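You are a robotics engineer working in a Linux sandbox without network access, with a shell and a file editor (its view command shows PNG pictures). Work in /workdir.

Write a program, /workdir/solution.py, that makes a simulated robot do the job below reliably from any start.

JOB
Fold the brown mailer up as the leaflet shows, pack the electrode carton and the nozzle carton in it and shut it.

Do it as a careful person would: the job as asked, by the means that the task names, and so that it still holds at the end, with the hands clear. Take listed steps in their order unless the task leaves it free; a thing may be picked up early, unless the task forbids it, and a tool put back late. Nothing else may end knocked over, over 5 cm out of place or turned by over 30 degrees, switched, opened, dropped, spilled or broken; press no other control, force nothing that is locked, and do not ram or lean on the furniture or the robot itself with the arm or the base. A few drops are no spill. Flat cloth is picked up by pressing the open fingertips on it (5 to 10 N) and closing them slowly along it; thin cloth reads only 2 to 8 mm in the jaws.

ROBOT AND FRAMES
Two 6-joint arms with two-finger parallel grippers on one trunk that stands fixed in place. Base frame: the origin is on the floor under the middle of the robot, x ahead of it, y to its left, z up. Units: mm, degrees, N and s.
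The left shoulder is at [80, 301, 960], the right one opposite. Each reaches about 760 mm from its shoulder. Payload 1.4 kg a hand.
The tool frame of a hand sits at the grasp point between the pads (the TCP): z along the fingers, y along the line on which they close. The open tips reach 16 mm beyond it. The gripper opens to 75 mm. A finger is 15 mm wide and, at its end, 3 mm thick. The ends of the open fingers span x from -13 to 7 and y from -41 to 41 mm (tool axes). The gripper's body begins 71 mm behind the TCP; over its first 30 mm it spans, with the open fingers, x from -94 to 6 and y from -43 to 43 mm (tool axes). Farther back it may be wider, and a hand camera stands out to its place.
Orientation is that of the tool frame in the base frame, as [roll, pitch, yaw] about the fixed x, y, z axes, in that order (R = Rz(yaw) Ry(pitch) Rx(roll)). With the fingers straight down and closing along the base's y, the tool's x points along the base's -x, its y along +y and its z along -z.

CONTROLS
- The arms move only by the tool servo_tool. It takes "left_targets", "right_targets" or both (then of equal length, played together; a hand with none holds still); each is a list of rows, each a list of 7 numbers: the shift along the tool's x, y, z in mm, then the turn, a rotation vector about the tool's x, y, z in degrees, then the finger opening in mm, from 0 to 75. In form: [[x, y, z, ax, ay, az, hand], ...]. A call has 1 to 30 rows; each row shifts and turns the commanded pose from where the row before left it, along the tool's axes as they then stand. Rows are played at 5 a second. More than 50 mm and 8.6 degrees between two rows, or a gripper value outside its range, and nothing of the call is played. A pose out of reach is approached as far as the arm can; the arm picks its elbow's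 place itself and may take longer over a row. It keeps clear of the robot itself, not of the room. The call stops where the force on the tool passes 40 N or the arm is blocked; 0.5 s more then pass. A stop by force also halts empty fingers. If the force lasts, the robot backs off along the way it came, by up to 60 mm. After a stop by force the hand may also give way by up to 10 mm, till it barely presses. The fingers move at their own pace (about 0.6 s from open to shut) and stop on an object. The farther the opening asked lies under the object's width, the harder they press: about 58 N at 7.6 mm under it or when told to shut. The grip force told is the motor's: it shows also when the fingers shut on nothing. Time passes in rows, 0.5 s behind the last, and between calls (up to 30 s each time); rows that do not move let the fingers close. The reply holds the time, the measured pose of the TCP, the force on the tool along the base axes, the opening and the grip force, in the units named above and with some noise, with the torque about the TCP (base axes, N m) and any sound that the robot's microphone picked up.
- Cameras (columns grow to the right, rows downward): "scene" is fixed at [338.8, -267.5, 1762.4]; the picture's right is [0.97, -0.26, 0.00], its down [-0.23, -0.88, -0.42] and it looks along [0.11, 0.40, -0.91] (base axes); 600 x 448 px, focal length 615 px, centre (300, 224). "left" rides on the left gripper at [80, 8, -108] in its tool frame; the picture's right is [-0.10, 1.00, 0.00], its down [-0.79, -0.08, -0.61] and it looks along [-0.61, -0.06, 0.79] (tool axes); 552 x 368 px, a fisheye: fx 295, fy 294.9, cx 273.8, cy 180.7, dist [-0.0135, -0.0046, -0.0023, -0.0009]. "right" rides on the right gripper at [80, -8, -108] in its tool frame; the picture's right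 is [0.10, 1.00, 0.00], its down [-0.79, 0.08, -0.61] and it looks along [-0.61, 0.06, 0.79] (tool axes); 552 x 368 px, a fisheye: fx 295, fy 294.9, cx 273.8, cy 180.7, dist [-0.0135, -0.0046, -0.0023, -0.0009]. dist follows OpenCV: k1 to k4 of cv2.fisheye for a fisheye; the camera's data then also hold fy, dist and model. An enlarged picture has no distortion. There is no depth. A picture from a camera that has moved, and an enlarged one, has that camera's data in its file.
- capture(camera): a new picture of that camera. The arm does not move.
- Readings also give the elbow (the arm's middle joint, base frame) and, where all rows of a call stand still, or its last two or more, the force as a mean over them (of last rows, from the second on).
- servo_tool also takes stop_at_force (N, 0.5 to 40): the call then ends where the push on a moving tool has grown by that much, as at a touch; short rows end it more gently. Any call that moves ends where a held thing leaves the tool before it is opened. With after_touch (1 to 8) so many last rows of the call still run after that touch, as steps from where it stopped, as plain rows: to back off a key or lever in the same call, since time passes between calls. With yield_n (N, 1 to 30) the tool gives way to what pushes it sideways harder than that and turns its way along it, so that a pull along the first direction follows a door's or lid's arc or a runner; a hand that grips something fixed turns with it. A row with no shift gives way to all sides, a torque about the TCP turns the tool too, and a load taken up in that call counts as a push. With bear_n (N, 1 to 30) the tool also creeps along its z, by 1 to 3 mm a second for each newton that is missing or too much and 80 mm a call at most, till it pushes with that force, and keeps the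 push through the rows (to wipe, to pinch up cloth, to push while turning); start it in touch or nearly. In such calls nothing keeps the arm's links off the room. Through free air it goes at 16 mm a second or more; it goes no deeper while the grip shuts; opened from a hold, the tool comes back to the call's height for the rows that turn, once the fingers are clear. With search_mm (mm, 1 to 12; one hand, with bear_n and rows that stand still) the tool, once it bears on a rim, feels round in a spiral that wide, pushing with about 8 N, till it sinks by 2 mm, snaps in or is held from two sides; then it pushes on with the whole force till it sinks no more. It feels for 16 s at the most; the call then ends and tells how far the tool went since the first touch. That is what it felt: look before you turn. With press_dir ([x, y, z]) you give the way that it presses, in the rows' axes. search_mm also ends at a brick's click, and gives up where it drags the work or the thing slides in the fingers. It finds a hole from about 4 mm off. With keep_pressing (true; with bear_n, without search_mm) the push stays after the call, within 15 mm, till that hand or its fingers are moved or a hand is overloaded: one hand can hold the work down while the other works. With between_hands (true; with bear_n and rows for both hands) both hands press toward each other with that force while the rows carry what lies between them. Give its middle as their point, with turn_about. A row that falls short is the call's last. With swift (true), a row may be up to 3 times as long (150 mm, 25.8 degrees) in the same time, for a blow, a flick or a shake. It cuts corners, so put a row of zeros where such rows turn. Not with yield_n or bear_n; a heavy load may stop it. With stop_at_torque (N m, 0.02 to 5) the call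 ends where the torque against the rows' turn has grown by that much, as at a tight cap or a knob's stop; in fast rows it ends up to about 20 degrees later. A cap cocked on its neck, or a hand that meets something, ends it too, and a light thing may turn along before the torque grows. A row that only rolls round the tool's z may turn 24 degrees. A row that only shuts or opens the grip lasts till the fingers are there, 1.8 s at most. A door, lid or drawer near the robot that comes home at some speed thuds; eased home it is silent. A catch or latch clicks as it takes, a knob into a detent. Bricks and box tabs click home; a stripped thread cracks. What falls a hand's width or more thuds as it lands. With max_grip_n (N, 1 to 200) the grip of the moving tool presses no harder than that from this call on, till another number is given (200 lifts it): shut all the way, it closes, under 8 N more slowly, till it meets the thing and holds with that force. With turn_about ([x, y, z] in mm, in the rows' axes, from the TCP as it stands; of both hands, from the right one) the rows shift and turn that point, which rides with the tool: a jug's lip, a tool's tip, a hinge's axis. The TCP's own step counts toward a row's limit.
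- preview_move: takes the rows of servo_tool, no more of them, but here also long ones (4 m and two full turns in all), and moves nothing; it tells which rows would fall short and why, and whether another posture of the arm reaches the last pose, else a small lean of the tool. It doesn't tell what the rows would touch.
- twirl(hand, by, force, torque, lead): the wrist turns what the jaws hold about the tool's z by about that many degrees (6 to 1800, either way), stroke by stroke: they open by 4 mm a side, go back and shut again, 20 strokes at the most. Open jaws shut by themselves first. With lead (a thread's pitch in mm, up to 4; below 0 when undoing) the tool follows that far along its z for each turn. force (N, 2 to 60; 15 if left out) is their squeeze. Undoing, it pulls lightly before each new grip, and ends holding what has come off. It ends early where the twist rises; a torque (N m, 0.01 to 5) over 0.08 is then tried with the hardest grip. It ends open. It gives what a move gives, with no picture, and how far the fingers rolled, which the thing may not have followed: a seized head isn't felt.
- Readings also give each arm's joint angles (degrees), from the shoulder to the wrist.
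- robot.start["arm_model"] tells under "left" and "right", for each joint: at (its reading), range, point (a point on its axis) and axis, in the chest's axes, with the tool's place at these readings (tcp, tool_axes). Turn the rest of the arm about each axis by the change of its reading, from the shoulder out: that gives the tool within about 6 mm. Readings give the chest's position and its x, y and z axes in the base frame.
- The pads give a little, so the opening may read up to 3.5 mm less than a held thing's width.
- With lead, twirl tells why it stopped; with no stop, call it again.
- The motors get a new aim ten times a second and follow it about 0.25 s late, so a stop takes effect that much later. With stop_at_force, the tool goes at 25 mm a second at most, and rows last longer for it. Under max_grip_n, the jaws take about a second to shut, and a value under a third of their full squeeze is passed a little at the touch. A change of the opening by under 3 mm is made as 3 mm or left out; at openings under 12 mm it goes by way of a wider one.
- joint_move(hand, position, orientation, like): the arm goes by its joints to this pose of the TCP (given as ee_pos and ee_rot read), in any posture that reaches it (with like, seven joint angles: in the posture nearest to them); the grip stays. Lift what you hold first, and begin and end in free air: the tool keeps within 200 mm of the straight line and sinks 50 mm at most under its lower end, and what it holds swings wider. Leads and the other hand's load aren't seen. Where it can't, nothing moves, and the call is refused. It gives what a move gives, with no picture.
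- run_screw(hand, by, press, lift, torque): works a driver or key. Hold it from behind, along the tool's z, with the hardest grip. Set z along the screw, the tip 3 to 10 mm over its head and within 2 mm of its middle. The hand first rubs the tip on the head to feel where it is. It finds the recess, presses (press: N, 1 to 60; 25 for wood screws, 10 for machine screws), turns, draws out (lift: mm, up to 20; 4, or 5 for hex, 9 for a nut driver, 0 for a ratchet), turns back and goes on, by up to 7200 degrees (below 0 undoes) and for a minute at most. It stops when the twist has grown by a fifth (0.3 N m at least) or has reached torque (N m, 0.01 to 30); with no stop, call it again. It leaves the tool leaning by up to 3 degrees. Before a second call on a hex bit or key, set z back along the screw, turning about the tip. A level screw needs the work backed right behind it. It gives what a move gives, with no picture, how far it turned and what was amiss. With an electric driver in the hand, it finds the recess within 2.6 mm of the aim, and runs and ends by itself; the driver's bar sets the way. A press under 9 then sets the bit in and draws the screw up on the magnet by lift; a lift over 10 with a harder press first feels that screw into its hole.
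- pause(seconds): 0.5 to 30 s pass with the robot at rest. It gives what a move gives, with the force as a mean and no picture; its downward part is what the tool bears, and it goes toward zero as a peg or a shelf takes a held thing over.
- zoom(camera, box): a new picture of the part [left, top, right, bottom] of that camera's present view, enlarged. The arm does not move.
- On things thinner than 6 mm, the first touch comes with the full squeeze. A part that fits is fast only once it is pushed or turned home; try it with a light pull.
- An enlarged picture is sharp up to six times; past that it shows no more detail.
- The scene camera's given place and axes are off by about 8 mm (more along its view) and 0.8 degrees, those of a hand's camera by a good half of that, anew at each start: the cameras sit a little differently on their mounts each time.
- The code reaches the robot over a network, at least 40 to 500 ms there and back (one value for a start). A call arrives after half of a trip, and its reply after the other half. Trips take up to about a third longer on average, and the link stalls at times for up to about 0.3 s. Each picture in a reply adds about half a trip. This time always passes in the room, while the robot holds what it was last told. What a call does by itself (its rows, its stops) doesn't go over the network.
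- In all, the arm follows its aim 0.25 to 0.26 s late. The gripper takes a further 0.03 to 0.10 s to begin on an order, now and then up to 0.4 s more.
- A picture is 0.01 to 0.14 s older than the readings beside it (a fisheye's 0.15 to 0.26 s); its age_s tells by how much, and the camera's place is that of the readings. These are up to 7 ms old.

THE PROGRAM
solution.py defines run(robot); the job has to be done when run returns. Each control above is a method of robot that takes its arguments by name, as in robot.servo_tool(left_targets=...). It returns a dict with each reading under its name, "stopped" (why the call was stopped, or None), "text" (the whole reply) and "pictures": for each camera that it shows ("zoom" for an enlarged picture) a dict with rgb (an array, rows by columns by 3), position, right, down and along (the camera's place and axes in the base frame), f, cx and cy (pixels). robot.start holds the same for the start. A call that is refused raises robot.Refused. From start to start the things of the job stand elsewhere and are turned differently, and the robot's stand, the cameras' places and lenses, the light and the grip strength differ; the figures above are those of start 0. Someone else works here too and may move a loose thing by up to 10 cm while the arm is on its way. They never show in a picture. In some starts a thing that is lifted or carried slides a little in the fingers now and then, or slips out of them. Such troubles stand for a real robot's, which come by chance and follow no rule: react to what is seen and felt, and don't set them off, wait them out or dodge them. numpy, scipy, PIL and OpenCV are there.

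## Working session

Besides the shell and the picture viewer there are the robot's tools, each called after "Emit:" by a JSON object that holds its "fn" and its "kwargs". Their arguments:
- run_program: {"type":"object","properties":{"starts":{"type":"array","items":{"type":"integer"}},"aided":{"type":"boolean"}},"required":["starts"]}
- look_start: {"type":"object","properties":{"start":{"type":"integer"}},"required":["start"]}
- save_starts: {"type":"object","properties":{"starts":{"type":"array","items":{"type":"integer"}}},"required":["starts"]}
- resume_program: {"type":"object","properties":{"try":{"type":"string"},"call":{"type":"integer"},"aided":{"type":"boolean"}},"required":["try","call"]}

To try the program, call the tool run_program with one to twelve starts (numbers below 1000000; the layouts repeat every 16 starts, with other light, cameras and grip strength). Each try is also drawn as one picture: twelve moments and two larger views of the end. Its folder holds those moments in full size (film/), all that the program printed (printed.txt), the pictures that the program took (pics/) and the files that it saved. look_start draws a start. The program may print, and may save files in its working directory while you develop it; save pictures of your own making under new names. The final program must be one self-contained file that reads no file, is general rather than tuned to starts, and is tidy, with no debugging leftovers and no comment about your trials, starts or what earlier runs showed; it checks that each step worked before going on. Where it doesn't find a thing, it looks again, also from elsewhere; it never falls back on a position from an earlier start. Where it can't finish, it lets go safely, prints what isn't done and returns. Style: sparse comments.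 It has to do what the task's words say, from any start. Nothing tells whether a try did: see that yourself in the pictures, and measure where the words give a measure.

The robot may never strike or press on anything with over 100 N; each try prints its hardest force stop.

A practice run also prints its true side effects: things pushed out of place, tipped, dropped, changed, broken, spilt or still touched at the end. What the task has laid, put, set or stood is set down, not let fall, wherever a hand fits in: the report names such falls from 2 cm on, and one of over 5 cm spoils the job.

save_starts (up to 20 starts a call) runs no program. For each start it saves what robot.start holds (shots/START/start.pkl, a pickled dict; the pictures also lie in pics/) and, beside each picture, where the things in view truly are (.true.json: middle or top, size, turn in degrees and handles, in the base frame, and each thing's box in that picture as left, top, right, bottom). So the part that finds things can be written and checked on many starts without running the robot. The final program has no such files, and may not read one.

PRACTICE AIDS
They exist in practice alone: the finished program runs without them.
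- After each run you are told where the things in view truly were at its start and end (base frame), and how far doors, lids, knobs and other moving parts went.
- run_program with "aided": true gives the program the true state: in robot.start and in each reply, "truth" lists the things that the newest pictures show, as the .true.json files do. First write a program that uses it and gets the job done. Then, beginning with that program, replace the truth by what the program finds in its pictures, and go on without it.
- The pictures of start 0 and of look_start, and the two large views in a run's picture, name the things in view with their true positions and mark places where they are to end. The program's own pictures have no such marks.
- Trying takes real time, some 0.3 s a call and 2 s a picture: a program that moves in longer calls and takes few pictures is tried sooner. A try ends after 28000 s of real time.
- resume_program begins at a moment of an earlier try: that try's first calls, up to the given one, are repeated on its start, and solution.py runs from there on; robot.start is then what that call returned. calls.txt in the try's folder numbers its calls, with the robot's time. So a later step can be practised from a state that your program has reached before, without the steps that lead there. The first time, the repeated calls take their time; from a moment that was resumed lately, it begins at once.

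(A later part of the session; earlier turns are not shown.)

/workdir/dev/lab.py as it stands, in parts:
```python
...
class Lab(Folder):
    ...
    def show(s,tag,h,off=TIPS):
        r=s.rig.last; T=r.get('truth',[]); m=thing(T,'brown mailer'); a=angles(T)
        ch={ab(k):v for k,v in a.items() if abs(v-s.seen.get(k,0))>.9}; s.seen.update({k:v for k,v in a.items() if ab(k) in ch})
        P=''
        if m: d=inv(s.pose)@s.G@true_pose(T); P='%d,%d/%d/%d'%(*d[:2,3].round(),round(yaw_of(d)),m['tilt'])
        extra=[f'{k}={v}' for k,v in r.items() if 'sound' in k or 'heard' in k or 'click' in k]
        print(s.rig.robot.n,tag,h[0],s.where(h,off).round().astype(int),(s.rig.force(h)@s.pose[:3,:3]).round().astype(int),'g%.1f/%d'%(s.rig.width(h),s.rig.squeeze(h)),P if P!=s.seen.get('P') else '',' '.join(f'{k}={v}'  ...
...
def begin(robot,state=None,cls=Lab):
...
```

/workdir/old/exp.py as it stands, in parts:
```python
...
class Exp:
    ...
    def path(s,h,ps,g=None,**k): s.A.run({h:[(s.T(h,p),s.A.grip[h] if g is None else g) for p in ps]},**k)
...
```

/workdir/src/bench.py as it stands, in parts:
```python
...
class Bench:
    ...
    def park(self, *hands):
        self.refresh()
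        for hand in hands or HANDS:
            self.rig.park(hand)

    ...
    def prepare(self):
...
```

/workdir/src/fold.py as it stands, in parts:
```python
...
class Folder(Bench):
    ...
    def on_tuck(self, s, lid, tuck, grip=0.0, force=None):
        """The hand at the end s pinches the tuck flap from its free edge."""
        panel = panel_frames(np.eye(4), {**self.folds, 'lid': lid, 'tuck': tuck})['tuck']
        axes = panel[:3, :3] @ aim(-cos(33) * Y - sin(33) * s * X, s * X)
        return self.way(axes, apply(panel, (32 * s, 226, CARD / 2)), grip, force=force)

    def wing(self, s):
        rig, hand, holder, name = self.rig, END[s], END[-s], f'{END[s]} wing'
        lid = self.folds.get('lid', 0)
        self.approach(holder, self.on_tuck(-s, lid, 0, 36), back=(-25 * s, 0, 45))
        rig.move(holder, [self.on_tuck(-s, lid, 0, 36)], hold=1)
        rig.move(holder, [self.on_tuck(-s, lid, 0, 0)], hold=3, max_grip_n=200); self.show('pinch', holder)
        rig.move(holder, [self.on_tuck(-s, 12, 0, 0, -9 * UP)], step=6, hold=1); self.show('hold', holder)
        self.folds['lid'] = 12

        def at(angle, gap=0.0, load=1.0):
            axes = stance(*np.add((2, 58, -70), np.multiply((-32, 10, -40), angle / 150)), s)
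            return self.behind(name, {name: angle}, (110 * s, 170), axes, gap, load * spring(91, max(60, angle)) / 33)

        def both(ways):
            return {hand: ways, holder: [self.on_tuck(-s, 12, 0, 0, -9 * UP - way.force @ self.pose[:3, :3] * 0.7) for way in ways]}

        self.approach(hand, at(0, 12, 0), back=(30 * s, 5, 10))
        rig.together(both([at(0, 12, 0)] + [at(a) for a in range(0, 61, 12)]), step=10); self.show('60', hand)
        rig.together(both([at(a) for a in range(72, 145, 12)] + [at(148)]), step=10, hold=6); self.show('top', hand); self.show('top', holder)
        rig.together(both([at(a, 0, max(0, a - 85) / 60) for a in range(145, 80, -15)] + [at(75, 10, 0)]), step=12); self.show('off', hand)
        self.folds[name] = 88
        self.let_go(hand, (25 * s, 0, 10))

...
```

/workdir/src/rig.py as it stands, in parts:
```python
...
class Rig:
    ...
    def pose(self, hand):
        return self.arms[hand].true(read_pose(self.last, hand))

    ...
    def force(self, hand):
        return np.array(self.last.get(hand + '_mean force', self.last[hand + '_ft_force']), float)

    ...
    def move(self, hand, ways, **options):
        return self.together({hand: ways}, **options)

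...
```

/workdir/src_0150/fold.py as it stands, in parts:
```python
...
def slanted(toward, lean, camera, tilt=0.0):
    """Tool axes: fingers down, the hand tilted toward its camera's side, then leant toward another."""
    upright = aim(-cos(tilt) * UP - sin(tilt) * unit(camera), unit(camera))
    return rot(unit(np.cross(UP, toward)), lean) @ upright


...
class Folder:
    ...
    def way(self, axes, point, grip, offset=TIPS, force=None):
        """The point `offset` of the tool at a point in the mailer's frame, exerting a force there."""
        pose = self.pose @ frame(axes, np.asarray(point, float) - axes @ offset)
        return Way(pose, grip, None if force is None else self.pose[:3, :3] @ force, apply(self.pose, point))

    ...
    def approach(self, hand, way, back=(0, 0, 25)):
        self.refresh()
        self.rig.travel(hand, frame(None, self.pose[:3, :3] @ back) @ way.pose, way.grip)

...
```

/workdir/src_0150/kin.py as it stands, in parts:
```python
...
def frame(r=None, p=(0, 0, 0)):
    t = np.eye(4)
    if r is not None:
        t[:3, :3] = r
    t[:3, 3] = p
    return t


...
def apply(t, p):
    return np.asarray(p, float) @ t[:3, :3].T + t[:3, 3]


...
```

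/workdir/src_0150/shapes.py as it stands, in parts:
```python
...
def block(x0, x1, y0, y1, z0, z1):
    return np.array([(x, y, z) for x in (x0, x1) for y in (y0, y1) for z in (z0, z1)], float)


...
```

```bash
cd /workdir; cat src/see.py src/eyes.py
```

```text
from rig import *
from scipy.spatial import cKDTree

NAMES = list(PANELS)
CARTON_HEIGHT = 17.0


def sample(image, uv, border=0):
    uv = np.asarray(uv, np.float32)
    return cv2.remap(image, uv[..., 0], uv[..., 1], cv2.INTER_LINEAR, borderValue=(border,) * 4)


def ramp(value, low, high):
    return np.clip((value - low) / (high - low), 0, 1)


def camera_pose(picture):
    axes = np.column_stack([picture['right'], picture['down'], picture['along']])
    return frame(Ro.from_matrix(axes).as_matrix(), picture['position'])


class Camera:
    """A camera's pose (columns: right, down, along) and lens. lens: per cent more focal length, and a shift in pixels."""

    def __init__(self, picture, pose, lens=(0, 0, 0)):
        self.pose, self.focal = pose, np.array([picture['f'], picture.get('fy', picture['f'])]) * (1 + lens[0] / 100)
        self.centre = np.array([picture['cx'], picture['cy']]) - 0.5 + lens[1:]
        self.dist = picture['dist'] if picture.get('model') == 'fisheye' else None

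    def project(self, points):
        d = (points - self.pose[:3, 3]) @ self.pose[:3, :3]
        if self.dist is None:
            return d[..., :2] / np.maximum(d[..., 2:], 1.0) * self.focal + self.centre
        r = np.maximum(np.hypot(d[..., 0], d[..., 1]), 1e-9)
        a = np.minimum(np.arctan2(r, d[..., 2]), 1.4)
        return d[..., :2] * (a * np.polyval([*self.dist[::-1], 1], a * a) / r)[..., None] * self.focal + self.centre


class View(Camera):
    """A picture with its pixels sorted by colour. blockers: convex clouds of points that hide parts of it."""

    def __init__(self, picture, pose, lens, blockers):
        super().__init__(picture, pose, lens)
        self.rgb = cv2.GaussianBlur(picture['rgb'].astype(np.float32), (0, 0), 0.7)
        self.open = np.ones(self.rgb.shape[:2], np.float32)
        for points in blockers:
            ahead = points[apply(inv(pose), points)[:, 2] > 0.25 * np.linalg.norm(points - pose[:3, 3], axis=1)]
            if len(ahead) > 2:
                cv2.fillConvexPoly(self.open, cv2.convexHull(self.project(ahead).round().astype(np.int32)), 0)
        self.open = cv2.erode(self.open, np.ones((9, 9)))

    def balance(self, cast):
        tint = np.log(self.rgb + 8) - cast.astype(np.float32)
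        warmth, redness = tint[..., 0] - tint[..., 2], tint[..., 0] - tint[..., 1]
        hue = redness / np.maximum(warmth, 0.13)
        self.colours = {'blue': ramp(-warmth, 0.25, 0.45), 'yellow': ramp(warmth - 3 * redness, 0.15, 0.35) * (warmth > 0.25),
                        'any': ramp(abs(warmth), 0.12, 0.25)}
        self.card = ramp(warmth, 0.13, 0.29) * ramp(hue, 0.17, 0.25) * ramp(hue, 0.8, 0.65) * (1 - self.colours['yellow'])
        self.votes = (self.card - (1 - self.card) * ramp(self.rgb.max(2), 35, 70)) * self.open


def rim(outline, step):
    """Points along a polygon, and the outward normals there."""
    sense = np.sign(cv2.contourArea(outline.astype(np.float32), True))
    rows = []
    for a, b in zip(outline, np.roll(outline, -1, 0)):
        n = int(np.linalg.norm(b - a) / step + 0.6)
        rows += [(*(a + (b - a) * (i + 0.5) / n), *(sense * unit(b - a)[::-1] * (1, -1))) for i in range(n)]
    return np.array(rows)


def blank_labels():
    labels = np.full((560, 560), -1, np.int32)
    for k, name in enumerate(NAMES):
        cv2.fillPoly(labels, [((PANELS[name][3] + 280) * 8).astype(np.int32)], k, shift=3)
    return labels


LABELS = blank_labels()
RIMS = [rim(PANELS[name][3], 5.0) for name in NAMES]
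RIM_PANEL = np.concatenate([np.full(len(r), k) for k, r in enumerate(RIMS)])
RIM_POINT, RIM_OUT = level(np.concatenate(RIMS)[:, :2], CARD / 2), level(np.concatenate(RIMS)[:, 2:], 0)
CORNERS = [level(np.concatenate([np.linspace(a, b, int(np.linalg.norm(b - a) / 40) + 1, False)
                                 for a, b in zip(PANELS[name][3], np.roll(PANELS[name][3], -1, 0))]), CARD / 2) for name in NAMES]


def stacked(pose, folds):
    return np.array(list(panel_frames(pose, folds).values()))


def placed(frames, panel, points):
    return np.einsum('nij,nj->ni', frames[panel, :3, :3], points) + frames[panel, :3, 3]


def cast_rays(frames, eye, points, own):
    """How far behind these points the rays from the eye first meet another panel."""
    depth, length = np.full(len(points), np.inf), np.linalg.norm(points - eye, axis=1)
    for k, t in enumerate(frames):
        origin, rays = apply(inv(t), eye), (points - eye) @ t[:3, :3]
        far = (CARD / 2 - origin[2]) / (rays[:, 2] + 1e-9)
        x, y = np.clip(origin[:2] + far[:, None] * rays[:, :2] + 280.5, 0, 559).astype(int).T
        hit = (LABELS[y, x] == k) & (far > 0) & (own != k)
        depth[hit] = np.minimum(depth[hit], ((far - 1) * length)[hit])
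    return depth


def find_edges(view, frames, reach):
    """For each rim point in sight: its panel, its place there, the normal in the picture, and the edge found along it."""
    eye, axes = view.pose[:3, 3], frames[RIM_PANEL, :3, :3]
    points, out = placed(frames, RIM_PANEL, RIM_POINT), np.einsum('nij,nj->ni', axes, RIM_OUT)
    along = np.cross(axes[:, :, 2], out)
    aside = np.cross(along, points - eye)
    aside *= (np.sign((aside * out).sum(1)) / (np.linalg.norm(aside, axis=1) + 1e-9))[:, None]
    local = RIM_POINT + np.outer(np.sign((aside * axes[:, :, 2]).sum(1)) * CARD / 2, UP)
    behind = np.minimum(*(cast_rays(frames, eye, points + gap * aside, RIM_PANEL) for gap in (2.5, 5)))
    points = placed(frames, RIM_PANEL, local)
    uv = view.project(points)
    normal = (view.project(points + along) - uv)[:, ::-1] * (1, -1)
    normal *= (np.sign(((view.project(points + aside) - uv) * normal).sum(1)) / (np.linalg.norm(normal, axis=1) + 1e-9))[:, None]
    seen = (behind > 12) & (sample(view.open, uv[:, None])[:, 0] > 0.99) & ((points - eye) @ view.pose[:3, 2] > 30)
    steps = np.arange(-reach - 4, reach + 4.1, 0.5)
    lines = uv[:, None] + steps[:, None] * normal[:, None]
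    rgb, card, free = (sample(image, lines) for image in (view.rgb, view.card, view.open))
    inside, outside = (card[:, :-16] + card[:, 3:-13]) / 2, (card[:, 13:-3] + card[:, 16:]) / 2
    slope = np.linalg.norm(rgb[:, 9:-7] - rgb[:, 7:-9], axis=2)
    contrast = np.linalg.norm(rgb[:, 12:-4] - rgb[:, 4:-12], axis=2) / (np.linalg.norm(rgb[:, 12:-4] + rgb[:, 4:-12], axis=2) / 2 + 30)
    fits = np.where(np.isinf(behind)[:, None], ramp(inside - outside, 0.2, 0.7) * ramp(contrast, 0.03, 0.12),
                    inside * ramp(contrast, 0.15, 0.4) * (reach < 9))
    fits *= free[:, :-16] * free[:, 16:]
    best = (fits * np.sqrt(slope) * np.exp(-0.5 * (steps[8:-8] / reach) ** 2))[:, 1:-1].argmax(1) + 1
    rows = np.arange(len(best))
    around = np.clip(best[:, None] + np.arange(-3, 4), 0, slope.shape[1] - 1)
    weights = slope[rows[:, None], around] ** 3 + 1e-9
    offset = np.where(fits[rows, best] > 0.4, (steps[8:-8][around] * weights).sum(1) / weights.sum(1), np.nan)
    return RIM_PANEL[seen], local[seen], normal[seen], (uv + offset[:, None] * normal)[seen], np.isinf(behind)[seen]


def overlap(views, frames):
    """How well the mailer's outline covers the card-coloured pixels, in square millimetres."""
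    corners = np.concatenate([apply(t, c) for t, c in zip(frames, CORNERS)])
    total = 0.0
    for view in views:
        mask = np.zeros(view.votes[::2, ::2].shape, np.uint8)
        for outline in np.split((4 * view.project(corners)).astype(np.int32), np.cumsum([len(c) for c in CORNERS])[:-1]):
            cv2.fillPoly(mask, [outline], 1, shift=3)
        total += view.votes[::2, ::2][mask > 0].sum() * (2 * np.linalg.norm(frames[0, :3, 3] - view.pose[:3, 3]) / view.focal[0]) ** 2
    return total


class Fit:
    """The mailer's pose and folds, fitted to pictures. slack: how far the pose's six freedoms and the named folds may be off."""

    def __init__(self, views, pose, folds, slack, loose):
        self.views, self.start, self.rest, self.names = views, pose, folds, list(loose)
        self.slack = np.r_[slack, list(loose.values())].astype(float)
        self.x = np.r_[np.zeros(6), [folds.get(name, 0) for name in loose]]
        self.prior = self.x.copy()

    def state(self, x=None):
        x = self.x if x is None else x
        return self.start @ twist(x), {**self.rest, **dict(zip(self.names, x[6:]))}

    def search(self, rounds=8, size=50):
        random, mean, spread = np.random.default_rng(0), self.x, np.diag(self.slack ** 2)
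        for _ in range(rounds):
            tries = np.r_[[mean], random.multivariate_normal(mean, spread, size)]
            scores = [overlap(self.views, stacked(*self.state(x))) - 40 * (((x - self.prior) / self.slack) ** 2).sum() for x in tries]
            best = tries[np.argsort(scores)[::-1][:size // 6]]
            mean, spread = best[:size // 12].mean(0), 0.3 * spread + 0.7 * np.cov(best.T)
        self.x = mean
        return self

    def refine(self, reaches=(12, 8, 5, 3, 3), shake=0.001):
        """Draws the outline onto the edges nearby. Each camera's place may be off by shake."""
        size, shifts = len(self.x), np.zeros(3 * len(self.views))
        slack, homes = np.r_[self.slack, shifts + shake], [view.pose for view in self.views]
        for reach in reaches:
            frames = [stacked(*self.state(self.x + d)) for d in np.r_[[0 * self.x], 0.1 * np.eye(size)]]
            found, misses = [], []
            for k, view in enumerate(self.views):
                view.pose = frame(None, shifts[3 * k:][:3]) @ homes[k]
                panel, local, normal, edge, outer = find_edges(view, frames[0], reach)
                points = [placed(f, panel, local) for f in frames]
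                points += [points[0] - d[3 * k:][:3] for d in 0.1 * np.eye(len(shifts))]
                found.append((panel, local, normal, edge, outer))
                misses.append(((view.project(np.array(points)) - edge) * normal).sum(2))
                view.pose = homes[k]
            misses = np.concatenate(misses, axis=1)
            valid = np.isfinite(misses[0])
            miss, slopes, step = misses[0, valid], (misses[1:, valid] - misses[0, valid]).T / 0.1, 0 * slack
            for scale in np.linspace(reach / 2, max(0.8, reach / 5), 6):
                weight = 0.25 / (1 + ((miss + slopes @ step) / scale) ** 2) ** 2
                certainty = slopes.T * weight @ slopes + np.diag(slack ** -2)
                step = -np.linalg.solve(certainty, slopes.T * weight @ miss + np.r_[self.x - self.prior, shifts] / slack ** 2)
            self.x, shifts = self.x + step[:size], shifts + step[size:]
        self.panel, self.local, self.normal, self.edge, self.outer = map(np.concatenate, zip(*found))
        self.met = valid.copy()
        self.met[valid] = abs(miss + slopes @ step) < 2
        self.doubt = np.sqrt(np.diag(np.linalg.inv(certainty)))[:size]
        return self

    def support(self, *names):
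        """The share of the visible outline, of these panels or of all, that lies on edges in the pictures."""
        chosen = self.outer & (np.isin(self.panel, [NAMES.index(name) for name in names]) | (not names))
        return self.met[chosen].sum() / (chosen.sum() + 4)


def arm_parts(hand, q, grip, camera=True):
    """The arm as convex clouds of points."""
    tool, capsules = links(hand, q)
    _, p, _ = fk(hand, q, True)
    parts = [(part + (0, grip / 2, 0)) * (1, s, 1) for part in FINGER for s in (1, -1)]
    parts += [shell(-94, 6, y, y + 30, -95, -71, 25) for y in (-60, -30, 0, 30)] + BODY[hand][1:] * camera
    limbs = [np.r_[a + 1.15 * r * BALL, b + 1.15 * r * BALL] for a, b, r in capsules + [(p[1], p[2], 45)]]
    return [apply(tool, part) for part in parts] + limbs * camera


SHELF_PARTS = [block(-60, 163, y, y + 70, 830, 895) for y in range(-420, 420, 70)]
PLAN_STEP = 3.0
PLAN = np.dstack([*np.mgrid[30:930:PLAN_STEP, -660:660:PLAN_STEP], np.zeros((300, 440))])


def plan(view, image, height):
    """An image seen from above, on a level over the table; rows run along x, columns along y."""
    return sample(image, view.project(PLAN + (TABLE + height) * UP))


def table_cast(view):
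    """The colour of the commonest bright tint in front of the robot."""
    tint = plan(view, np.log(view.rgb + 8) * view.open[..., None], 0)[100:220, 50:390].reshape(-1, 3)
    tint = tint[tint.min(1) > np.log(70)]
    if len(tint) < 500:
        return None
    warmth = tint[:, 0] - tint[:, 2]
    tint = tint[abs(warmth - np.percentile(warmth, 25)) < 0.08]
    return np.median(tint - tint[:, 1:2], 0)


def find_blank(view):
    """The pose at which the flat blank best covers the card-coloured pixels, and the share of it that they fill."""
    votes = cv2.copyMakeBorder(cv2.resize(plan(view, view.votes, CARD), None, fx=0.5, fy=0.5, interpolation=cv2.INTER_AREA), *[47] * 4, cv2.BORDER_CONSTANT)
    spots = np.dstack([*np.mgrid[-47:48, -47:48] * 2 * PLAN_STEP, np.zeros((95, 95))])
    shape = (LABELS >= 0).astype(np.float32)
    shape = 1.5 * shape - 0.5 * cv2.dilate(shape, np.ones((37, 37)))
    best = []
    for yaw in range(-180, 180, 4):
        scores = cv2.matchTemplate(votes, sample(shape, (spots @ rot(UP, yaw))[..., :2] + 280), cv2.TM_CCORR)
        i, j = np.unravel_index(scores.argmax(), scores.shape)
        best.append((scores.max() * (2 * PLAN_STEP) ** 2 / (LABELS >= 0).sum(), *(PLAN[2 * i, 2 * j, :2] + PLAN_STEP / 2), yaw))
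    share, *pose = max(best)
    return planar(*pose), share


def find_carton(view, colour, size, near, reach):
    """The pose of a carton of this colour and size that lies level within reach of a place, and how well it fits (up to 1)."""
    n, top = int(reach / 2) + 48, near + CARTON_HEIGHT * UP
    grid = np.dstack([*np.mgrid[-n:n + 1, -n:n + 1] * 2.0, np.zeros((2 * n + 1,) * 2)])
    solid = view.colours[colour].copy()
    for outline in cv2.findContours((solid * view.open > 0.5).astype(np.uint8), cv2.RETR_EXTERNAL, cv2.CHAIN_APPROX_SIMPLE)[0]:
        cv2.fillConvexPoly(solid, cv2.convexHull(outline), 1)
    votes, best = sample((2 * solid - 1) * view.open, view.project(grid + top)), []
    to_eye, patch = view.pose[:3, 3] - near, grid[n - 48:n + 49, n - 48:n + 49]
    for yaw in range(0, 180, 2):
        beyond = np.min([(abs((patch / (1 - f) - f * to_eye) @ rot(UP, yaw))[..., :2] - np.divide(size, 2)).max(2)
                         for f in np.linspace(0, CARTON_HEIGHT / to_eye[2], 3)], 0)
        inside, ring = ramp(beyond, 3, -5), ramp(beyond, -3, 5) * ramp(beyond, 16, 14)
        scores = cv2.matchTemplate(votes, (inside / inside.sum() - ring / ring.sum()).astype(np.float32) / 2, cv2.TM_CCORR)
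        i, j = np.unravel_index(scores.argmax(), scores.shape)
        best.append((scores[i, j], *(near + grid[i + 48, j + 48])[:2], yaw))
    score, *pose = max(best)
    return planar(*pose, near[2]), score


def find_edge(views, pose):
    """The x of the table's near edge: its wooden trim and the floor are tinted, its top is not."""
    clear = sample(cv2.dilate((LABELS >= 0).astype(np.float32), np.ones((31, 31))), apply(inv(pose), PLAN)[..., :2] + 280) == 0
    clear &= abs(PLAN[..., 1]) < 380
    found = []
    for view in views:
        seen = (plan(view, view.open, 0) > 0.99) & clear
        share = (cv2.dilate(plan(view, view.colours['any'] * view.open, 0), np.ones((3, 1))) * seen).sum(1) / (seen.sum(1) + 15)
        found += [PLAN[:, 0, 0][(share > 0.5) & (PLAN[:, 0, 0] < 420)].max(initial=0)]
    return np.median([x for x in found if x > 0] or [150])


def find_obstacles(view, known):
    """Points round the coloured things at the back of the table, but for those near the known points."""
    cells = (plan(view, view.colours['any'] * view.open, 0) > 0.9) & (PLAN[..., 0] > 520) & (abs(PLAN[..., 1]) < 560)
    cells[cells] = cKDTree(known[:, :2]).query(PLAN[cells][:, :2])[0] > 25
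    cells = cv2.morphologyEx(cells.astype(np.uint8), cv2.MORPH_OPEN, np.ones((4, 4)))
    cells = cv2.morphologyEx(cv2.dilate(cells, np.ones((21, 21))), cv2.MORPH_CLOSE, np.ones((21, 21)))
    outlines = cv2.findContours(cells, cv2.RETR_EXTERNAL, cv2.CHAIN_APPROX_NONE)[0]
    foot = np.array([PLAN[i, j] for outline in outlines for j, i in outline[::4, 0] if i < 270]).reshape(-1, 3)
    return np.concatenate([foot + (0.25 * z, 0, TABLE + z) for z in range(0, 251, 25)])


def find_tips(views, guesses):
    """The apexes of the open fingers, which stay in place in these pictures of one hand camera."""
    red = np.percentile([view.rgb[..., 0] for view in views], 80, axis=0)
    tips = []
    for u, v in guesses.round().astype(int):
        patch = cv2.resize(red[v - 25:v + 40, u - 25:u + 25], None, fx=5, fy=5, interpolation=cv2.INTER_CUBIC)
        _, parts = cv2.connectedComponents((patch < np.percentile(patch, (2, 60)).mean()).astype(np.uint8))
        rows, columns = np.nonzero(parts == np.bincount(parts[-1])[1:].argmax() + 1)
        top = rows < rows.min() + 18
        tips.append((np.array([columns[top].mean(), rows[top].max() - 17]) - 2) / 5 + (u - 25, v - 25))
    return np.array(tips)
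from see import *

CAMERAS = (*HANDS, 'scene')
HAND_SLACK = np.r_[[2.0] * 6, 3, 3, 3, 0.3, 0.7, 0.3, 3, 3, 4.5, 0.35, 0.35, 0.35, 0.3, 2, 2]
ERROR_SLACK = np.r_[HAND_SLACK, HAND_SLACK, [0.001] * 12, 8, 8, 10, 0.9, 0.9, 0.9, 0.3, 0.001, 0.001]
SHAKE = np.array([0.5, 0.5, 0.5, 0.07, 0.07, 0.07])
APEXES = np.array([(6.5, -39, TIP), (6.5, 39, TIP)])
FISHEYE_GAIN, EDGE_BIAS = 0.7, -0.26


class Shot:
    """A picture, and how the arm that carries its camera stood."""

    def __init__(self, rig, name, picture):
        self.name, self.picture, self.mount = name, picture, camera_pose(picture)
        if name in HANDS:
            reading = read_pose(rig.last, name)
            self.q, self.mount = rig.arms[name].sagged(reading), inv(reading) @ self.mount

    def tool(self, errors):
        return base_error(errors) @ fk(self.name, self.q + errors[:6]) if self.name in HANDS else np.eye(4)

    def camera(self, errors):
        lens = errors[18:] + (FISHEYE_GAIN * (self.name in HANDS), 0, 0)
        return self.picture, self.tool(errors) @ self.mount @ twist(errors[12:18]), lens


class Eyes:
    """Takes pictures, and learns from sights of the flat blank how the arms and cameras are off."""

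    def __init__(self, rig):
        self.rig, self.casts, self.sights, self.tips, self.blanks = rig, {}, [], {}, []
        self.x = np.zeros(63)

    def errors(self, name):
        return self.x[21 * CAMERAS.index(name):][:21]

    def take(self, name, points=None):
        """A new view; of the scene camera, enlarged round these points if any are given."""
        robot = self.rig.robot
        if name == 'scene' and points is not None:
            picture = robot.start['pictures'][name]
            uv = Camera(*Shot(self.rig, name, picture).camera(self.errors(name))).project(points)
            size = np.array(picture['rgb'].shape[1::-1])
            low = np.clip(uv.min(0) - 12, 0, size - 80)
            high = np.clip(uv.max(0) + 12, low + 80, size)
            picture = robot.zoom(camera=name, box=np.r_[low, high].astype(int).tolist())['pictures']['zoom']
        else:
            picture = robot.capture(camera=name)['pictures'][name]
        return self.view(Shot(self.rig, name, picture))

    def view(self, shot):
        rig = self.rig
        arms = [part for hand in HANDS for part in arm_parts(hand, ik(hand, rig.pose(hand))[0], rig.width(hand), hand != shot.name)]
        view = View(*shot.camera(self.errors(shot.name)), SHELF_PARTS + arms)
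        view.shot = shot
        if self.casts.get(shot.name) is None:
            self.casts[shot.name] = table_cast(view)
        view.balance(np.zeros(3) if self.casts[shot.name] is None else self.casts[shot.name])
        return view

    def renewed(self, view):
        Camera.__init__(view, *view.shot.camera(self.errors(view.shot.name)))
        return view

    def blank(self, index=-1, x=None):
        index %= len(self.blanks)
        return self.blanks[index] @ planar(*(self.x[63 + 3 * index:][:3] if x is None else x), 0)

    def new_blank(self, pose):
        self.blanks.append(pose)
        self.x = np.r_[self.x, 0, 0, 0]

    def learn(self, view):
        """Takes in a view of the newest blank, if its outline shows there."""
        known = sum(shot.name == view.shot.name for shot, *_ in self.sights)
        slack = np.array([22, 22, 10, 2.5, 2.5, 3])
        for scale in (0.3, 1, 1.6)[known < 2:]:
            fit = Fit([view], self.blank(), {}, scale * slack, {}).search().refine()
            fit = Fit([view], fit.state()[0], {}, slack, {}).refine((3,))
            if fit.support() > 0.72 and fit.met.sum() > 70:
                self.sights.append((view.shot, len(self.blanks) - 1, fit.local[fit.met], fit.normal[fit.met], fit.edge[fit.met]))
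                self.solve()
                return True
        return False

    def learn_tips(self, views):
        shot = views[0].shot
        self.tips[shot.name] = find_tips(views, Camera(shot.picture, shot.mount).project(APEXES))
        self.solve()

    def misses(self, sight, z):
        shot, index, local, normal, edge = sight
        uv = Camera(*shot.camera(z)).project(apply(self.blank(index, z[21:]), local))
        return ((uv - edge) * normal).sum(1) + EDGE_BIAS

    def tip_misses(self, shot, z):
        return (Camera(*shot.camera(z)).project(apply(shot.tool(z), APEXES)) - self.tips[shot.name]).ravel() / 1.5

    def solve(self):
        slack = np.r_[ERROR_SLACK, [30, 30, 4] * len(self.blanks)]
        for _ in range(2):
            certainty, pull = np.diag(slack ** -2.0), -self.x / slack ** 2
            for sight in self.sights:
                shot, index = sight[:2]
                used = np.r_[21 * CAMERAS.index(shot.name) + np.arange(21), 63 + 3 * index + np.arange(3)]
                for misses, subject, shaken in [(self.misses, sight, 1)] + [(self.tip_misses, shot, 0)] * (shot.name in self.tips):
                    miss = misses(subject, self.x[used])
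                    slopes = np.array([misses(subject, self.x[used] + d) - miss for d in 0.01 * np.eye(24)]).T / 0.01
                    own = slopes[:, 12:18] * SHAKE * shaken
                    weighed = slopes.T - slopes.T @ own @ np.linalg.solve(own.T @ own + np.eye(6), own.T)
                    certainty[np.ix_(used, used)] += weighed @ slopes
                    pull[used] -= weighed @ miss
            self.x = self.x + np.linalg.solve(certainty, pull)
        for hand, arm in self.rig.arms.items():
            arm.errors = self.errors(hand)
```

```bash
cd /workdir; cat dev/lab.py dev/dry.py dev/dry2.py dev/draw.py dev/data.py; cat solution.py; cat mont.py
```

```text
import sys,pickle,os,glob,traceback,time
sys.path.insert(0,'/workdir/src')
from fold import *
np.set_printoptions(precision=1,suppress=True,linewidth=170)
def tname(n): return n[13:].replace(' wall top',' top').replace(' wall','').replace('lid wing','wing').replace('tuck flap','tuck').replace('lid tuck','tuck').replace('lid flap','tuck')
def angles(T): return {tname(t['name']):round(t['now'],1) for t in T if 'now' in t}
def thing(T,name): return next((t for t in T if t['name']==name),None)
PIV={'front':(0,-51.5),'back':(0,51.5),'left outer':(-88.2,0),'right outer':(88.2,0)}
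def true_pose(T):
    m=thing(T,'brown mailer')
    if not m: return None
    A=[(0,0)]; B=[m['centre'][:2]]
    for t in T:
        if 'pivot' in t and tname(t['name']) in PIV: A.append(PIV[tname(t['name'])]); B.append(t['pivot'][:2])
    A,B=np.array(A,float),np.array(B,float); a,b=A-A.mean(0),B-B.mean(0); w=60**2
    yaw=np.degrees(np.arctan2((a[:,0]*b[:,1]-a[:,1]*b[:,0]).sum()+w*sin(m['yaw']),(a*b).sum()+w*cos(m['yaw'])))
    return planar(*(B.mean(0)-rot(UP,yaw)[:2,:2]@A.mean(0)),yaw)
def ab(k): return k.replace('left ','L').replace('right ','R').replace('front ear','fe').replace('back ear','be')
def lean(r): return {k:v for k,v in r.items() if k!='pictures'}
class Count:
    def __init__(s,robot,n=0): s.r=robot; s.n=n; s.start=robot.start; s.Refused=robot.Refused; s.truth={}
    def __getattr__(s,k):
        f=getattr(s.r,k)
        def g(**a):
            r=f(**a); s.n+=1; J=s.__dict__.get('J')
            if k not in('capture','zoom'): s.truth={}
            s.truth.update({t['name']:t for t in r.get('truth',[])})
            if J is not None and type(s.r).__name__!='Fake':
                with open('states.pkl','ab') as fh: pickle.dump(J.state(lean(r if 'left_ee_pos' in r else J.rig.last)),fh)
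            return r
        return g
class Lab(Folder):
    trust=False; G=np.eye(4)
    def state(s,last): return dict(arms=s.rig.arms,pose=s.pose,folds=s.folds,n=s.rig.robot.n,seen=s.seen,last=last,x=s.eyes.x,casts=s.eyes.casts,cartons=s.cartons,G=s.G,edge=s.edge,foot=s.fixtures[s.fixtures[:,2]==TABLE].astype('i2'))
    def T(s): return list(s.rig.robot.truth.values())
    def show(s,tag,h,off=TIPS):
        r=s.rig.last; T=r.get('truth',[]); m=thing(T,'brown mailer'); a=angles(T)
        ch={ab(k):v for k,v in a.items() if abs(v-s.seen.get(k,0))>.9}; s.seen.update({k:v for k,v in a.items() if ab(k) in ch})
        P=''
        if m: d=inv(s.pose)@s.G@true_pose(T); P='%d,%d/%d/%d'%(*d[:2,3].round(),round(yaw_of(d)),m['tilt'])
        extra=[f'{k}={v}' for k,v in r.items() if 'sound' in k or 'heard' in k or 'click' in k]
        print(s.rig.robot.n,tag,h[0],s.where(h,off).round().astype(int),(s.rig.force(h)@s.pose[:3,:3]).round().astype(int),'g%.1f/%d'%(s.rig.width(h),s.rig.squeeze(h)),P if P!=s.seen.get('P') else '',' '.join(f'{k}={v}' for k,v in ch.items()),*extra); s.seen['P']=P
    def dump(s,name,d):
        with open(name+'.pkl','ab') as fh: pickle.dump(d,fh)
    def survey(s,sights):
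        v=Folder.survey(s,sights); s.eyes.take('scene'); P=true_pose(s.T())
        if P is not None: s.G=s.pose@inv(P)
        print(s.rig.robot.n,'SURVEY',len(v),len(s.eyes.sights),s.pose[:2,3],round(yaw_of(s.pose),1),'t',s.rig.last['t']); pickle.dump(dict(sights=s.eyes.sights,tips=s.eyes.tips,blanks=s.eyes.blanks,x=s.eyes.x),open('eyes.pkl','wb'))
        return v
    def views(s,*a):
        v=Folder.views(s,*a); s.kept=[(w.shot.picture,w.pose,w.shot.camera(s.eyes.errors(w.shot.name))[2],np.packbits(w.open>0),s.eyes.casts[w.shot.name],w.shot.name) for w in v]; return v
    def look(s,loose=None,hands=(),peering=(),moved=4.0):
        before=s.pose,dict(s.folds); fit=Folder.look(s,loose,hands,peering,moved); T=s.T(); P=true_pose(T); A=angles(T); tag=sys._getframe(1).f_code.co_name
        s.dump('looks',dict(n=s.rig.robot.n,tag=tag,views=s.kept,before=before,loose=loose,moved=moved,pose=None if P is None else s.G@P,folds=A,T=T,G=s.G))
        txt=''; bad=False
        if P is not None:
            d=inv(s.G@P)@s.pose; txt='err %.1f,%.1f/%.1f'%(*d[:2,3],yaw_of(d)); bad=np.linalg.norm(d[:2,3])>5 or abs(yaw_of(d))>3
            if bad and not s.trust: s.pose=s.G@P; txt+=' OVERRIDE'
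        for k,v in A.items():
            e=s.folds.get(k,0)-v
            if abs(e)>4 or k in (loose or {}): txt+=f' {ab(k)}={v:.0f}'+(f'({e:+.0f})' if abs(e)>2 else '')
            if abs(e)>4 and not s.trust: s.folds[k]=v
        print(s.rig.robot.n,'LOOK',tag,'sup %.2f/%d'%(fit.support(),fit.met.sum()),txt,'t',round(s.rig.last['t'])); return fit
    def spot_carton(s,name,view,*a):
        ok=Folder.spot_carton(s,name,view,*a); t=thing(s.T(),name+' carton'); txt=''
        if ok and t: d=inv(s.G@planar(*t['centre'][:2],t['yaw']))@s.cartons[name]; txt='%.1f,%.1f/%.0f'%(*d[:2,3],wrap(yaw_of(d),180))
        print(s.rig.robot.n,'SPOT',name,view.shot.name,ok,txt); return ok
    def drag(s,path,holds):
        print('DRAG',[(p[:2,3].round().tolist(),round(yaw_of(p))) for p in (path[0],path[-1])],[h[0].tolist() for h in holds.values()]); Folder.drag(s,path,holds)
    def cartons_now(s):
        for n in CARTONS:
            t=thing(s.T(),n+' carton')
            if t: print('CARTON',n,apply(inv(s.pose)@s.G,t['centre']),round(wrap(t['yaw']-yaw_of(s.pose),180)),t['tilt'])
def begin(robot,state=None,cls=Lab):
    robot=Count(robot,1)
    if state:
        fh=open(glob.glob(f'/workdir/runs/{state[0]:03d}_start{state[1]}')[0]+'/states.pkl','rb')
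        while True:
            d=pickle.load(fh)
            if d['n']==state[2]: break
        first=pickle.load(open(glob.glob(f'/workdir/runs/{state[0]:03d}_start{state[1]}')[0]+'/first.pkl','rb')); robot.start={**d['last'],'pictures':first}
    pickle.dump(robot.start['pictures'],open('first.pkl','wb'))
    J=cls(Rig(robot)); J.seen={}
    if state:
        J.rig.arms=d['arms']; J.pose=d['pose']; J.folds=d['folds']; robot.n=d['n']; J.seen=d['seen']; J.eyes.x=d['x']; J.eyes.casts=d['casts']; J.cartons=d['cartons']; J.G=d['G']; J.edge=d['edge']
        J.fixtures=np.concatenate([d['foot']+np.array((0.25*z,0,z)) for z in range(0,251,25)])
        if d['last']['stopped']:
            for h in HANDS: J.rig.resync(h)
        if type(robot.r).__name__=='Fake': robot.r.place(J)
    robot.J=J
    if type(robot.r).__name__=='Fake': robot.r.J=J
    return J
import sys,pickle,importlib.util,os,time
sys.path.insert(0,'/workdir/src')
from rig import *
class Fake:
    class Refused(Exception): pass
    J=None
    def __init__(s,start):
        s.start=pickle.load(open(f'/workdir/shots/{start}/start.pkl','rb')); s.start['truth']=[]
        s.g={h:75 for h in HANDS}; s.T={h:frame(FINGERS_DOWN,(260,480*SIDE[h],980)) for h in HANDS}; s.t=0; s.n=0; s.start.update({k:v for k,v in s.reply().items() if k!='pictures'})
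    def place(s,J):
        for h in HANDS: s.T[h]=J.rig.arms[h].command; s.g[h]=J.rig.arms[h].grip
        J.rig.last=s.reply()
    def reply(s):
        r={'stopped':None,'text':'','t':s.t,'truth':[],'pictures':{}}; s.n+=1
        for h in HANDS:
            r[h+'_ee_pos']=s.T[h][:3,3]; r[h+'_ee_rot']=Ro.from_matrix(s.T[h][:3,:3]).as_euler('xyz',degrees=True)
            r[h+'_mean force']=r[h+'_ft_force']=r[h+'_wrist_torque']=[0,0,0]; r[h+'_grip_width']=s.g[h]+4*(20<s.g[h]<65); r[h+'_grasp_force']=0
        return r
    def servo_tool(s,left_targets=None,right_targets=None,**k):
        rows={'left':left_targets,'right':right_targets}; worst={}
        for i in range(len(left_targets or right_targets)):
            s.t+=.2
            for h in HANDS:
                if rows[h]:
                    row=np.array(rows[h][i]); assert np.linalg.norm(row[:3])<=50 and np.linalg.norm(row[3:6])<=8.6
                    s.T[h]=s.T[h]@twist(row[:6]); s.g[h]=row[6]; q,m=ik(h,s.T[h]); o=OTHER[h]
                    for k,v,lim in (('limit',m,4),('other',arm_gap(h,q,s.g[h],arm_points(o,ik(o,s.T[o])[0],s.g[o])),12),('shelf',arm_gap(h,q,s.g[h],SHELF),14),('table',height_over_table(h,q,s.g[h]),-6)):
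                        if v<lim: worst[k]=min(worst.get(k,99),round(v))
                    if s.J is not None and len(s.J.fixtures):
                        v=arm_gap(h,q,s.g[h],s.J.fixtures)
                        if v<12: worst['fixture']=min(worst.get('fixture',99),round(v))
        s.t+=.7
        if worst: print('DRY:',next(f.name for f in __import__('traceback').extract_stack()[::-1] if f.filename.endswith(('fold.py','bench.py'))),worst)
        return s.reply()
    def pause(s,seconds): s.t+=seconds; return s.reply()
    def capture(s,camera): s.n+=1; return {'pictures':{camera:s.start['pictures'][camera]}}
    def zoom(s,camera,box): s.n+=1; return {'pictures':{'zoom':s.start['pictures'][camera]}}
_jf=Arm.joints_for
if __name__=='__main__':
    Arm.joints_for=lambda s,w:_jf(s,Way(w.pose,w.grip))
    spec=importlib.util.spec_from_file_location('sol','/workdir/solution.py'); m=importlib.util.module_from_spec(spec); spec.loader.exec_module(m)
    os.chdir('/tmp'); f=Fake(int(sys.argv[1])); t=time.time(); m.run(f); print('calls',f.n,'time',round(f.t),'cpu',round(time.time()-t))
import sys; sys.path.insert(0,'/workdir/dev')
from lab import *
from dry import Fake,_jf
import io,contextlib
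Arm.joints_for=lambda s,w:_jf(s,Way(w.pose,w.grip))
class Dry(Lab):
    def show(s,*a): pass
    def learn(s): pass
    def find_blank(s):
        s.pose=true_pose(s.TT); s.park()
    def take_stock(s):
        for n in CARTONS:
            t=thing(s.TT,n+' carton') or thing(s.T2,n+' carton'); s.cartons[n]=planar(*t['centre'][:2],t['yaw'])
        s.fixtures=s.FX
    def survey(s,sights):
        for h in HANDS:
            got=[bool(s.peer(h,apply(s.pose,MIDDLE),*g)) for g in sights]; s.park(h)
            if not all(got): print('DRY: sights',h,got)
        return []
    def spot_carton(s,*a): return True
    def holds(s,n): return True
    def look(s,loose=None,hands=(),peering=(),moved=4):
        if len(s.views(hands,peering))<1+len(hands)+len(peering): print('DRY: no peer')
        if sys._getframe(1).f_code.co_name=='raise_edge': s.folds[list(loose)[0]]=14 if len(loose)==1 else 6
    def views(s,*a): return Folder.views(s,*a)
if __name__=='__main__':
    import json,bench
    EDGE={0:309,1:261,2:309,3:309,4:309,5:150,6:210,7:309,8:150,9:210,10:309,11:261}
    os.chdir('/tmp')
    for st in map(int,sys.argv[2:]):
        f=Fake(st); start=pickle.load(open(f'/workdir/shots/{st}/start.pkl','rb')); TT=[]
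        for c in ('scene','left','right'):
            j=json.load(open(f'/workdir/shots/{st}/pics/000_{c}.true.json')); TT+=j if isinstance(j,list) else j['things']
        J=begin(f,cls=Dry); J.TT=J.T2=TT; pic=start['pictures']['scene']
        sv=glob.glob(f'/workdir/runs/064_start{st+16}/survey.pkl'); r=start
        if sv: D=pickle.load(open(sv[0],'rb')); pic=D['scene']['pictures']['scene']; r=D['parked']; J.T2=D['scene']['truth']
        v=View(pic,camera_pose(pic),(0,0,0),SHELF_PARTS+[p for h in HANDS for p in arm_parts(h,ik(h,read_pose(r,h))[0],75)]); v.balance(table_cast(v))
        J.FX=J.fixtures; J.pose=true_pose(TT); J.take_stock(); J.FX=find_obstacles(v,np.concatenate([mailer_points(J.pose,{})]+[carton_points(*i) for i in J.cartons.items()]))
        e=EDGE.get(st) or find_edge([v],J.pose); bench.find_edge=lambda *a:e; J.eyes.take=lambda *a:1
        print('== start',st,'edge',e,'foot',J.FX[abs(J.FX[:,1])<170][:,0].min()); t=time.time()
        for step in sys.argv[1].split(','):
            out=io.StringIO()
            try:
                with contextlib.redirect_stdout(out): getattr(J,step)()
            except Trouble as x: print(out.getvalue(),step,'TROUBLE',x); break
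            print(step,round(f.t),*[l.replace('DRY: ','') for l in out.getvalue().split('\n') if l.startswith(('DRY','DRAG'))])
        print('cpu',round(time.time()-t))
from data import *
from see import *
def draw(fit,k=0,scale=1):
    v=fit.views[k]; im=np.clip(v.rgb[:,:,::-1]*(.55+.45*v.open[...,None])*1.15,0,255).astype('u1').copy()
    im=cv2.resize(im,None,fx=scale,fy=scale); fr=stacked(*fit.state()); panel,local,normal,edge,outer=find_edges(v,fr,3)
    uv=v.project(placed(fr,panel,local))
    for u,e,o in zip(uv,edge,outer):
        ok=np.isfinite(e[0]) and np.linalg.norm(u-e)<2
        cv2.circle(im,tuple(np.round((u+.5)*scale-.5).astype(int)),1,((0,255,0) if o else (255,255,0)) if ok else ((0,0,255) if o else (255,0,255)),-1)
    return im
def blockers(r,own=None):
    return SHELF_PARTS+[p for h in HANDS for p in arm_parts(h,ik(h,read_pose(r,h))[0],r[h+'_grip_width'],h!=own)]
def mk(pic,r,own=None,pose=None,cast=None):
    v=View(pic,camera_pose(pic) if pose is None else pose,(0,0,0),blockers(r,own)); v.cast=table_cast(v) if cast is None else cast; v.balance(v.cast); return v
import sys,pickle,glob,json; sys.path[:0]=['/workdir/src','/workdir']
import numpy as np
from mont import mont
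np.set_printoptions(precision=1,suppress=True,linewidth=170)
def surveys():
    return {int(f.split('start')[1].split('/')[0]):f for f in sorted(glob.glob('/workdir/runs/*/survey.pkl'))}
def load(s): return pickle.load(open(surveys()[s],'rb'))
def thing(r,name): return next((t for t in r['truth'] if t['name']==name),None)
import sys; sys.path.insert(0,'/workdir/dev')
from lab import *
from cam import View
STANCES=[(90,0,180,0,170),(90,28,180,22,130),(90,55,180,0,80),(100,42,225,0,110),(180,0,180,30,130),(180,20,90,40,90),(180,0,90,8,170),(90,40,180,10,60)]
def run(robot):
    rig=Rig(robot); out=dict(start=robot.start,views=[])
    m=truepose(robot.start); M=planar(*m['centre'][:2],m['yaw'])
    rig.things=np.r_[mailer_points(M,{}),shell(620,640,-400,400,760,1050,25)]
    for h in HANDS: rig.park(h)
    print(list(rig.last.get('pictures',{})),type(rig.last.get('pictures')))
    r=robot.capture(camera='scene'); out['scene']=r; out['parked']={k:v for k,v in rig.last.items() if k!='pictures'}
    v=View(r['pictures']['scene']); uv=v.project(mailer_points(M,{})); lo,hi=uv.min(0)-18,uv.max(0)+18
    box=[int(max(0,lo[0])),int(max(0,lo[1])),int(min(600,hi[0])),int(min(448,hi[1]))]
    out['zoom']=robot.zoom(camera='scene',box=box); print(box,out['zoom']['pictures']['zoom']['rgb'].shape)
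    centre=apply(M,(0,55,0))
    for h in HANDS:
        s=SIDE[h]; flip=np.diag([1,s,1.])
        for az,lean,cam,tilt,z in STANCES:
            axes=slanted(flip@heading(az),lean,flip@heading(cam),tilt)
            ray=axes@(-sin(24),0,cos(24))
            for f in (0,.3,.6,1,1.5):
                goal=centre*(1-f)+f*np.array([380,60*s,TABLE]) if f<=1 else np.array([380,140*s,TABLE])
                eye=axes@(80,0,-124); d=(z+eye[2])/-ray[2]
                T=frame(axes,goal-d*ray-axes@(80,0,-108))
                if rig.ease({h:Way(T,75)})>22: break
            else: print('skip',h,az,lean,cam,tilt); continue
            try: rig.travel(h,T,75,hold=3)
            except Trouble as e: print(e); continue
            r=robot.capture(camera=h)
            out['views'].append(dict(h=h,pic=r['pictures'][h],r={k:v for k,v in rig.last.items() if k!='pictures'},f=f,cmd=rig.arms[h].command))
        rig.park(h)
    out['scene2']=robot.capture(camera='scene')
    pickle.dump(out,open('survey.pkl','wb'))
import cv2,sys,glob,numpy as np
def mont(files,out,cols=3,scale=1.0,label=True):
    a=[]
    for f in files:
        im=cv2.imread(f) if isinstance(f,str) else f
        if scale!=1: im=cv2.resize(im,None,fx=scale,fy=scale,interpolation=cv2.INTER_AREA if scale<1 else cv2.INTER_CUBIC)
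        if label and isinstance(f,str): cv2.putText(im,f.split('/')[-1][:-4],(3,14),0,.5,(0,0,255),1)
        a.append(im)
    h=max(i.shape[0] for i in a); w=max(i.shape[1] for i in a)
    rows=(len(a)+cols-1)//cols
    M=np.zeros((rows*h,cols*w,3),'u1')
    for k,i in enumerate(a): M[k//cols*h:k//cols*h+i.shape[0],k%cols*w:k%cols*w+i.shape[1]]=i
    cv2.imwrite(out,M)
if __name__=='__main__':
    cols=int(sys.argv[1]); scale=float(sys.argv[2]); mont(sys.argv[3:],'/workdir/v/m.png',cols,scale)
```

```bash
cd /workdir; python3 - <<'E'
import re
s=open('src/fold.py').read()
s=s.replace("""        lid = self.folds.get('lid', 0)
        self.approach(holder, self.on_tuck(-s, lid, 0, 36), back=(-25 * s, 0, 45))
        rig.move(holder, [self.on_tuck(-s, lid, 0, 36)], hold=1)
        rig.move(holder, [self.on_tuck(-s, lid, 0, 0)], hold=3, max_grip_n=200); self.show('pinch', holder)
""","""        lid = self.folds.get('lid', 0)
        upright = max(0, 90 - self.folds['back'] - lid)
        self.approach(holder, self.on_tuck(-s, lid, upright, 36), back=(-25 * s, 0, 45))
        rig.move(holder, [self.on_tuck(-s, lid, upright, 36)], hold=1)
        rig.move(holder, [self.on_tuck(-s, lid, upright, 0)], hold=3, max_grip_n=200); self.show('pinch', holder)
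""")
open('src/fold.py','w').write(s)
E
cat > solution.py <<'E'
import sys; sys.path.insert(0,'/workdir/dev')
from lab import *
def touches(J):
    rig=J.rig
    for h,axes,spot in (('left',slanted(Y,1,-X),(18,20)),('left',slanted(Y,52,-X),(18,100)),('left',slanted(Y,16,-X),(18,200)),('right',slanted(-Y,50,-X),(18,-22)),('right',slanted(-Y,16,-X),(18,-80)),('right',slanted(-Y,10,-X,25),(50,-20))):
        if h=='right': J.park('left')
        low=apply(frame(axes),block(-5.5,6.5,-3,3,0,0))[:,2].min()
        def at(z): return J.way(axes,(*spot,CARD+z-low),0)
        J.approach(h,at(8),back=(0,0,15)); rig.move(h,[at(10)],hold=1); out=[]
        for z in (7,4,1,-2,-5,-8,-11):
            rig.move(h,[at(z)],hold=1)
            out.append('%.1f/%.0f'%(apply(inv(J.pose)@rig.pose(h),block(-5.5,6.5,-3,3,16,16))[:,2].min()-CARD,rig.force(h)[2]))
        print('TOUCH',h,*out); rig.move(h,[at(0),at(30)])
    J.park()
def run(robot):
    J=begin(robot)
    try:
        J.prepare(); print('PREPARED',J.rig.robot.n,J.rig.last['t'],'edge',J.edge); touches(J)
    except Exception: print(traceback.format_exc()[-700:])
E
timeout 500 python3 dev/dry2.py prepare,walls,ears,sides,fill,shut 1 5
```

```text
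== start 1 edge 261 foot 696.0
prepare 133 DRAG [([435.0, -82.0], -62), ([355.0, -30.0], -31)] [[-108.0, 75.0], [108.0, -75.0]] DRAG [([355.0, -30.0], -31), ([391.0, -40.0], 0)] [[-55.0, 135.0], [55.0, -85.0]]
walls 265
ears 347
sides 484 lock {'other': 7} lock {'other': 7}
fill 556
shut 720 bend_tuck {'other': 11}
cpu 26
== start 5 edge 150 foot 549.0
prepare 139 pick {'shelf': 6} pick {'shelf': 6} set_aside {'shelf': 6} DRAG [([306.0, 29.0], -108), ([269.0, 8.0], -72)] [[-118.0, 30.0], [118.0, 30.0]] DRAG [([269.0, 8.0], -72), ([294.0, -27.0], -36)] [[-108.0, 75.0], [118.0, -30.0]] DRAG [([294.0, -27.0], -36), ([335.0, -40.0], 0)] [[-55.0, 135.0], [55.0, -85.0]]
walls 270
ears 353 ear {'fixture': 10}
sides 490 lock {'other': 4} lock {'other': 4}
fill 561
shut 727 wing {'fixture': 9} bend_tuck {'other': 11}
cpu 32
```

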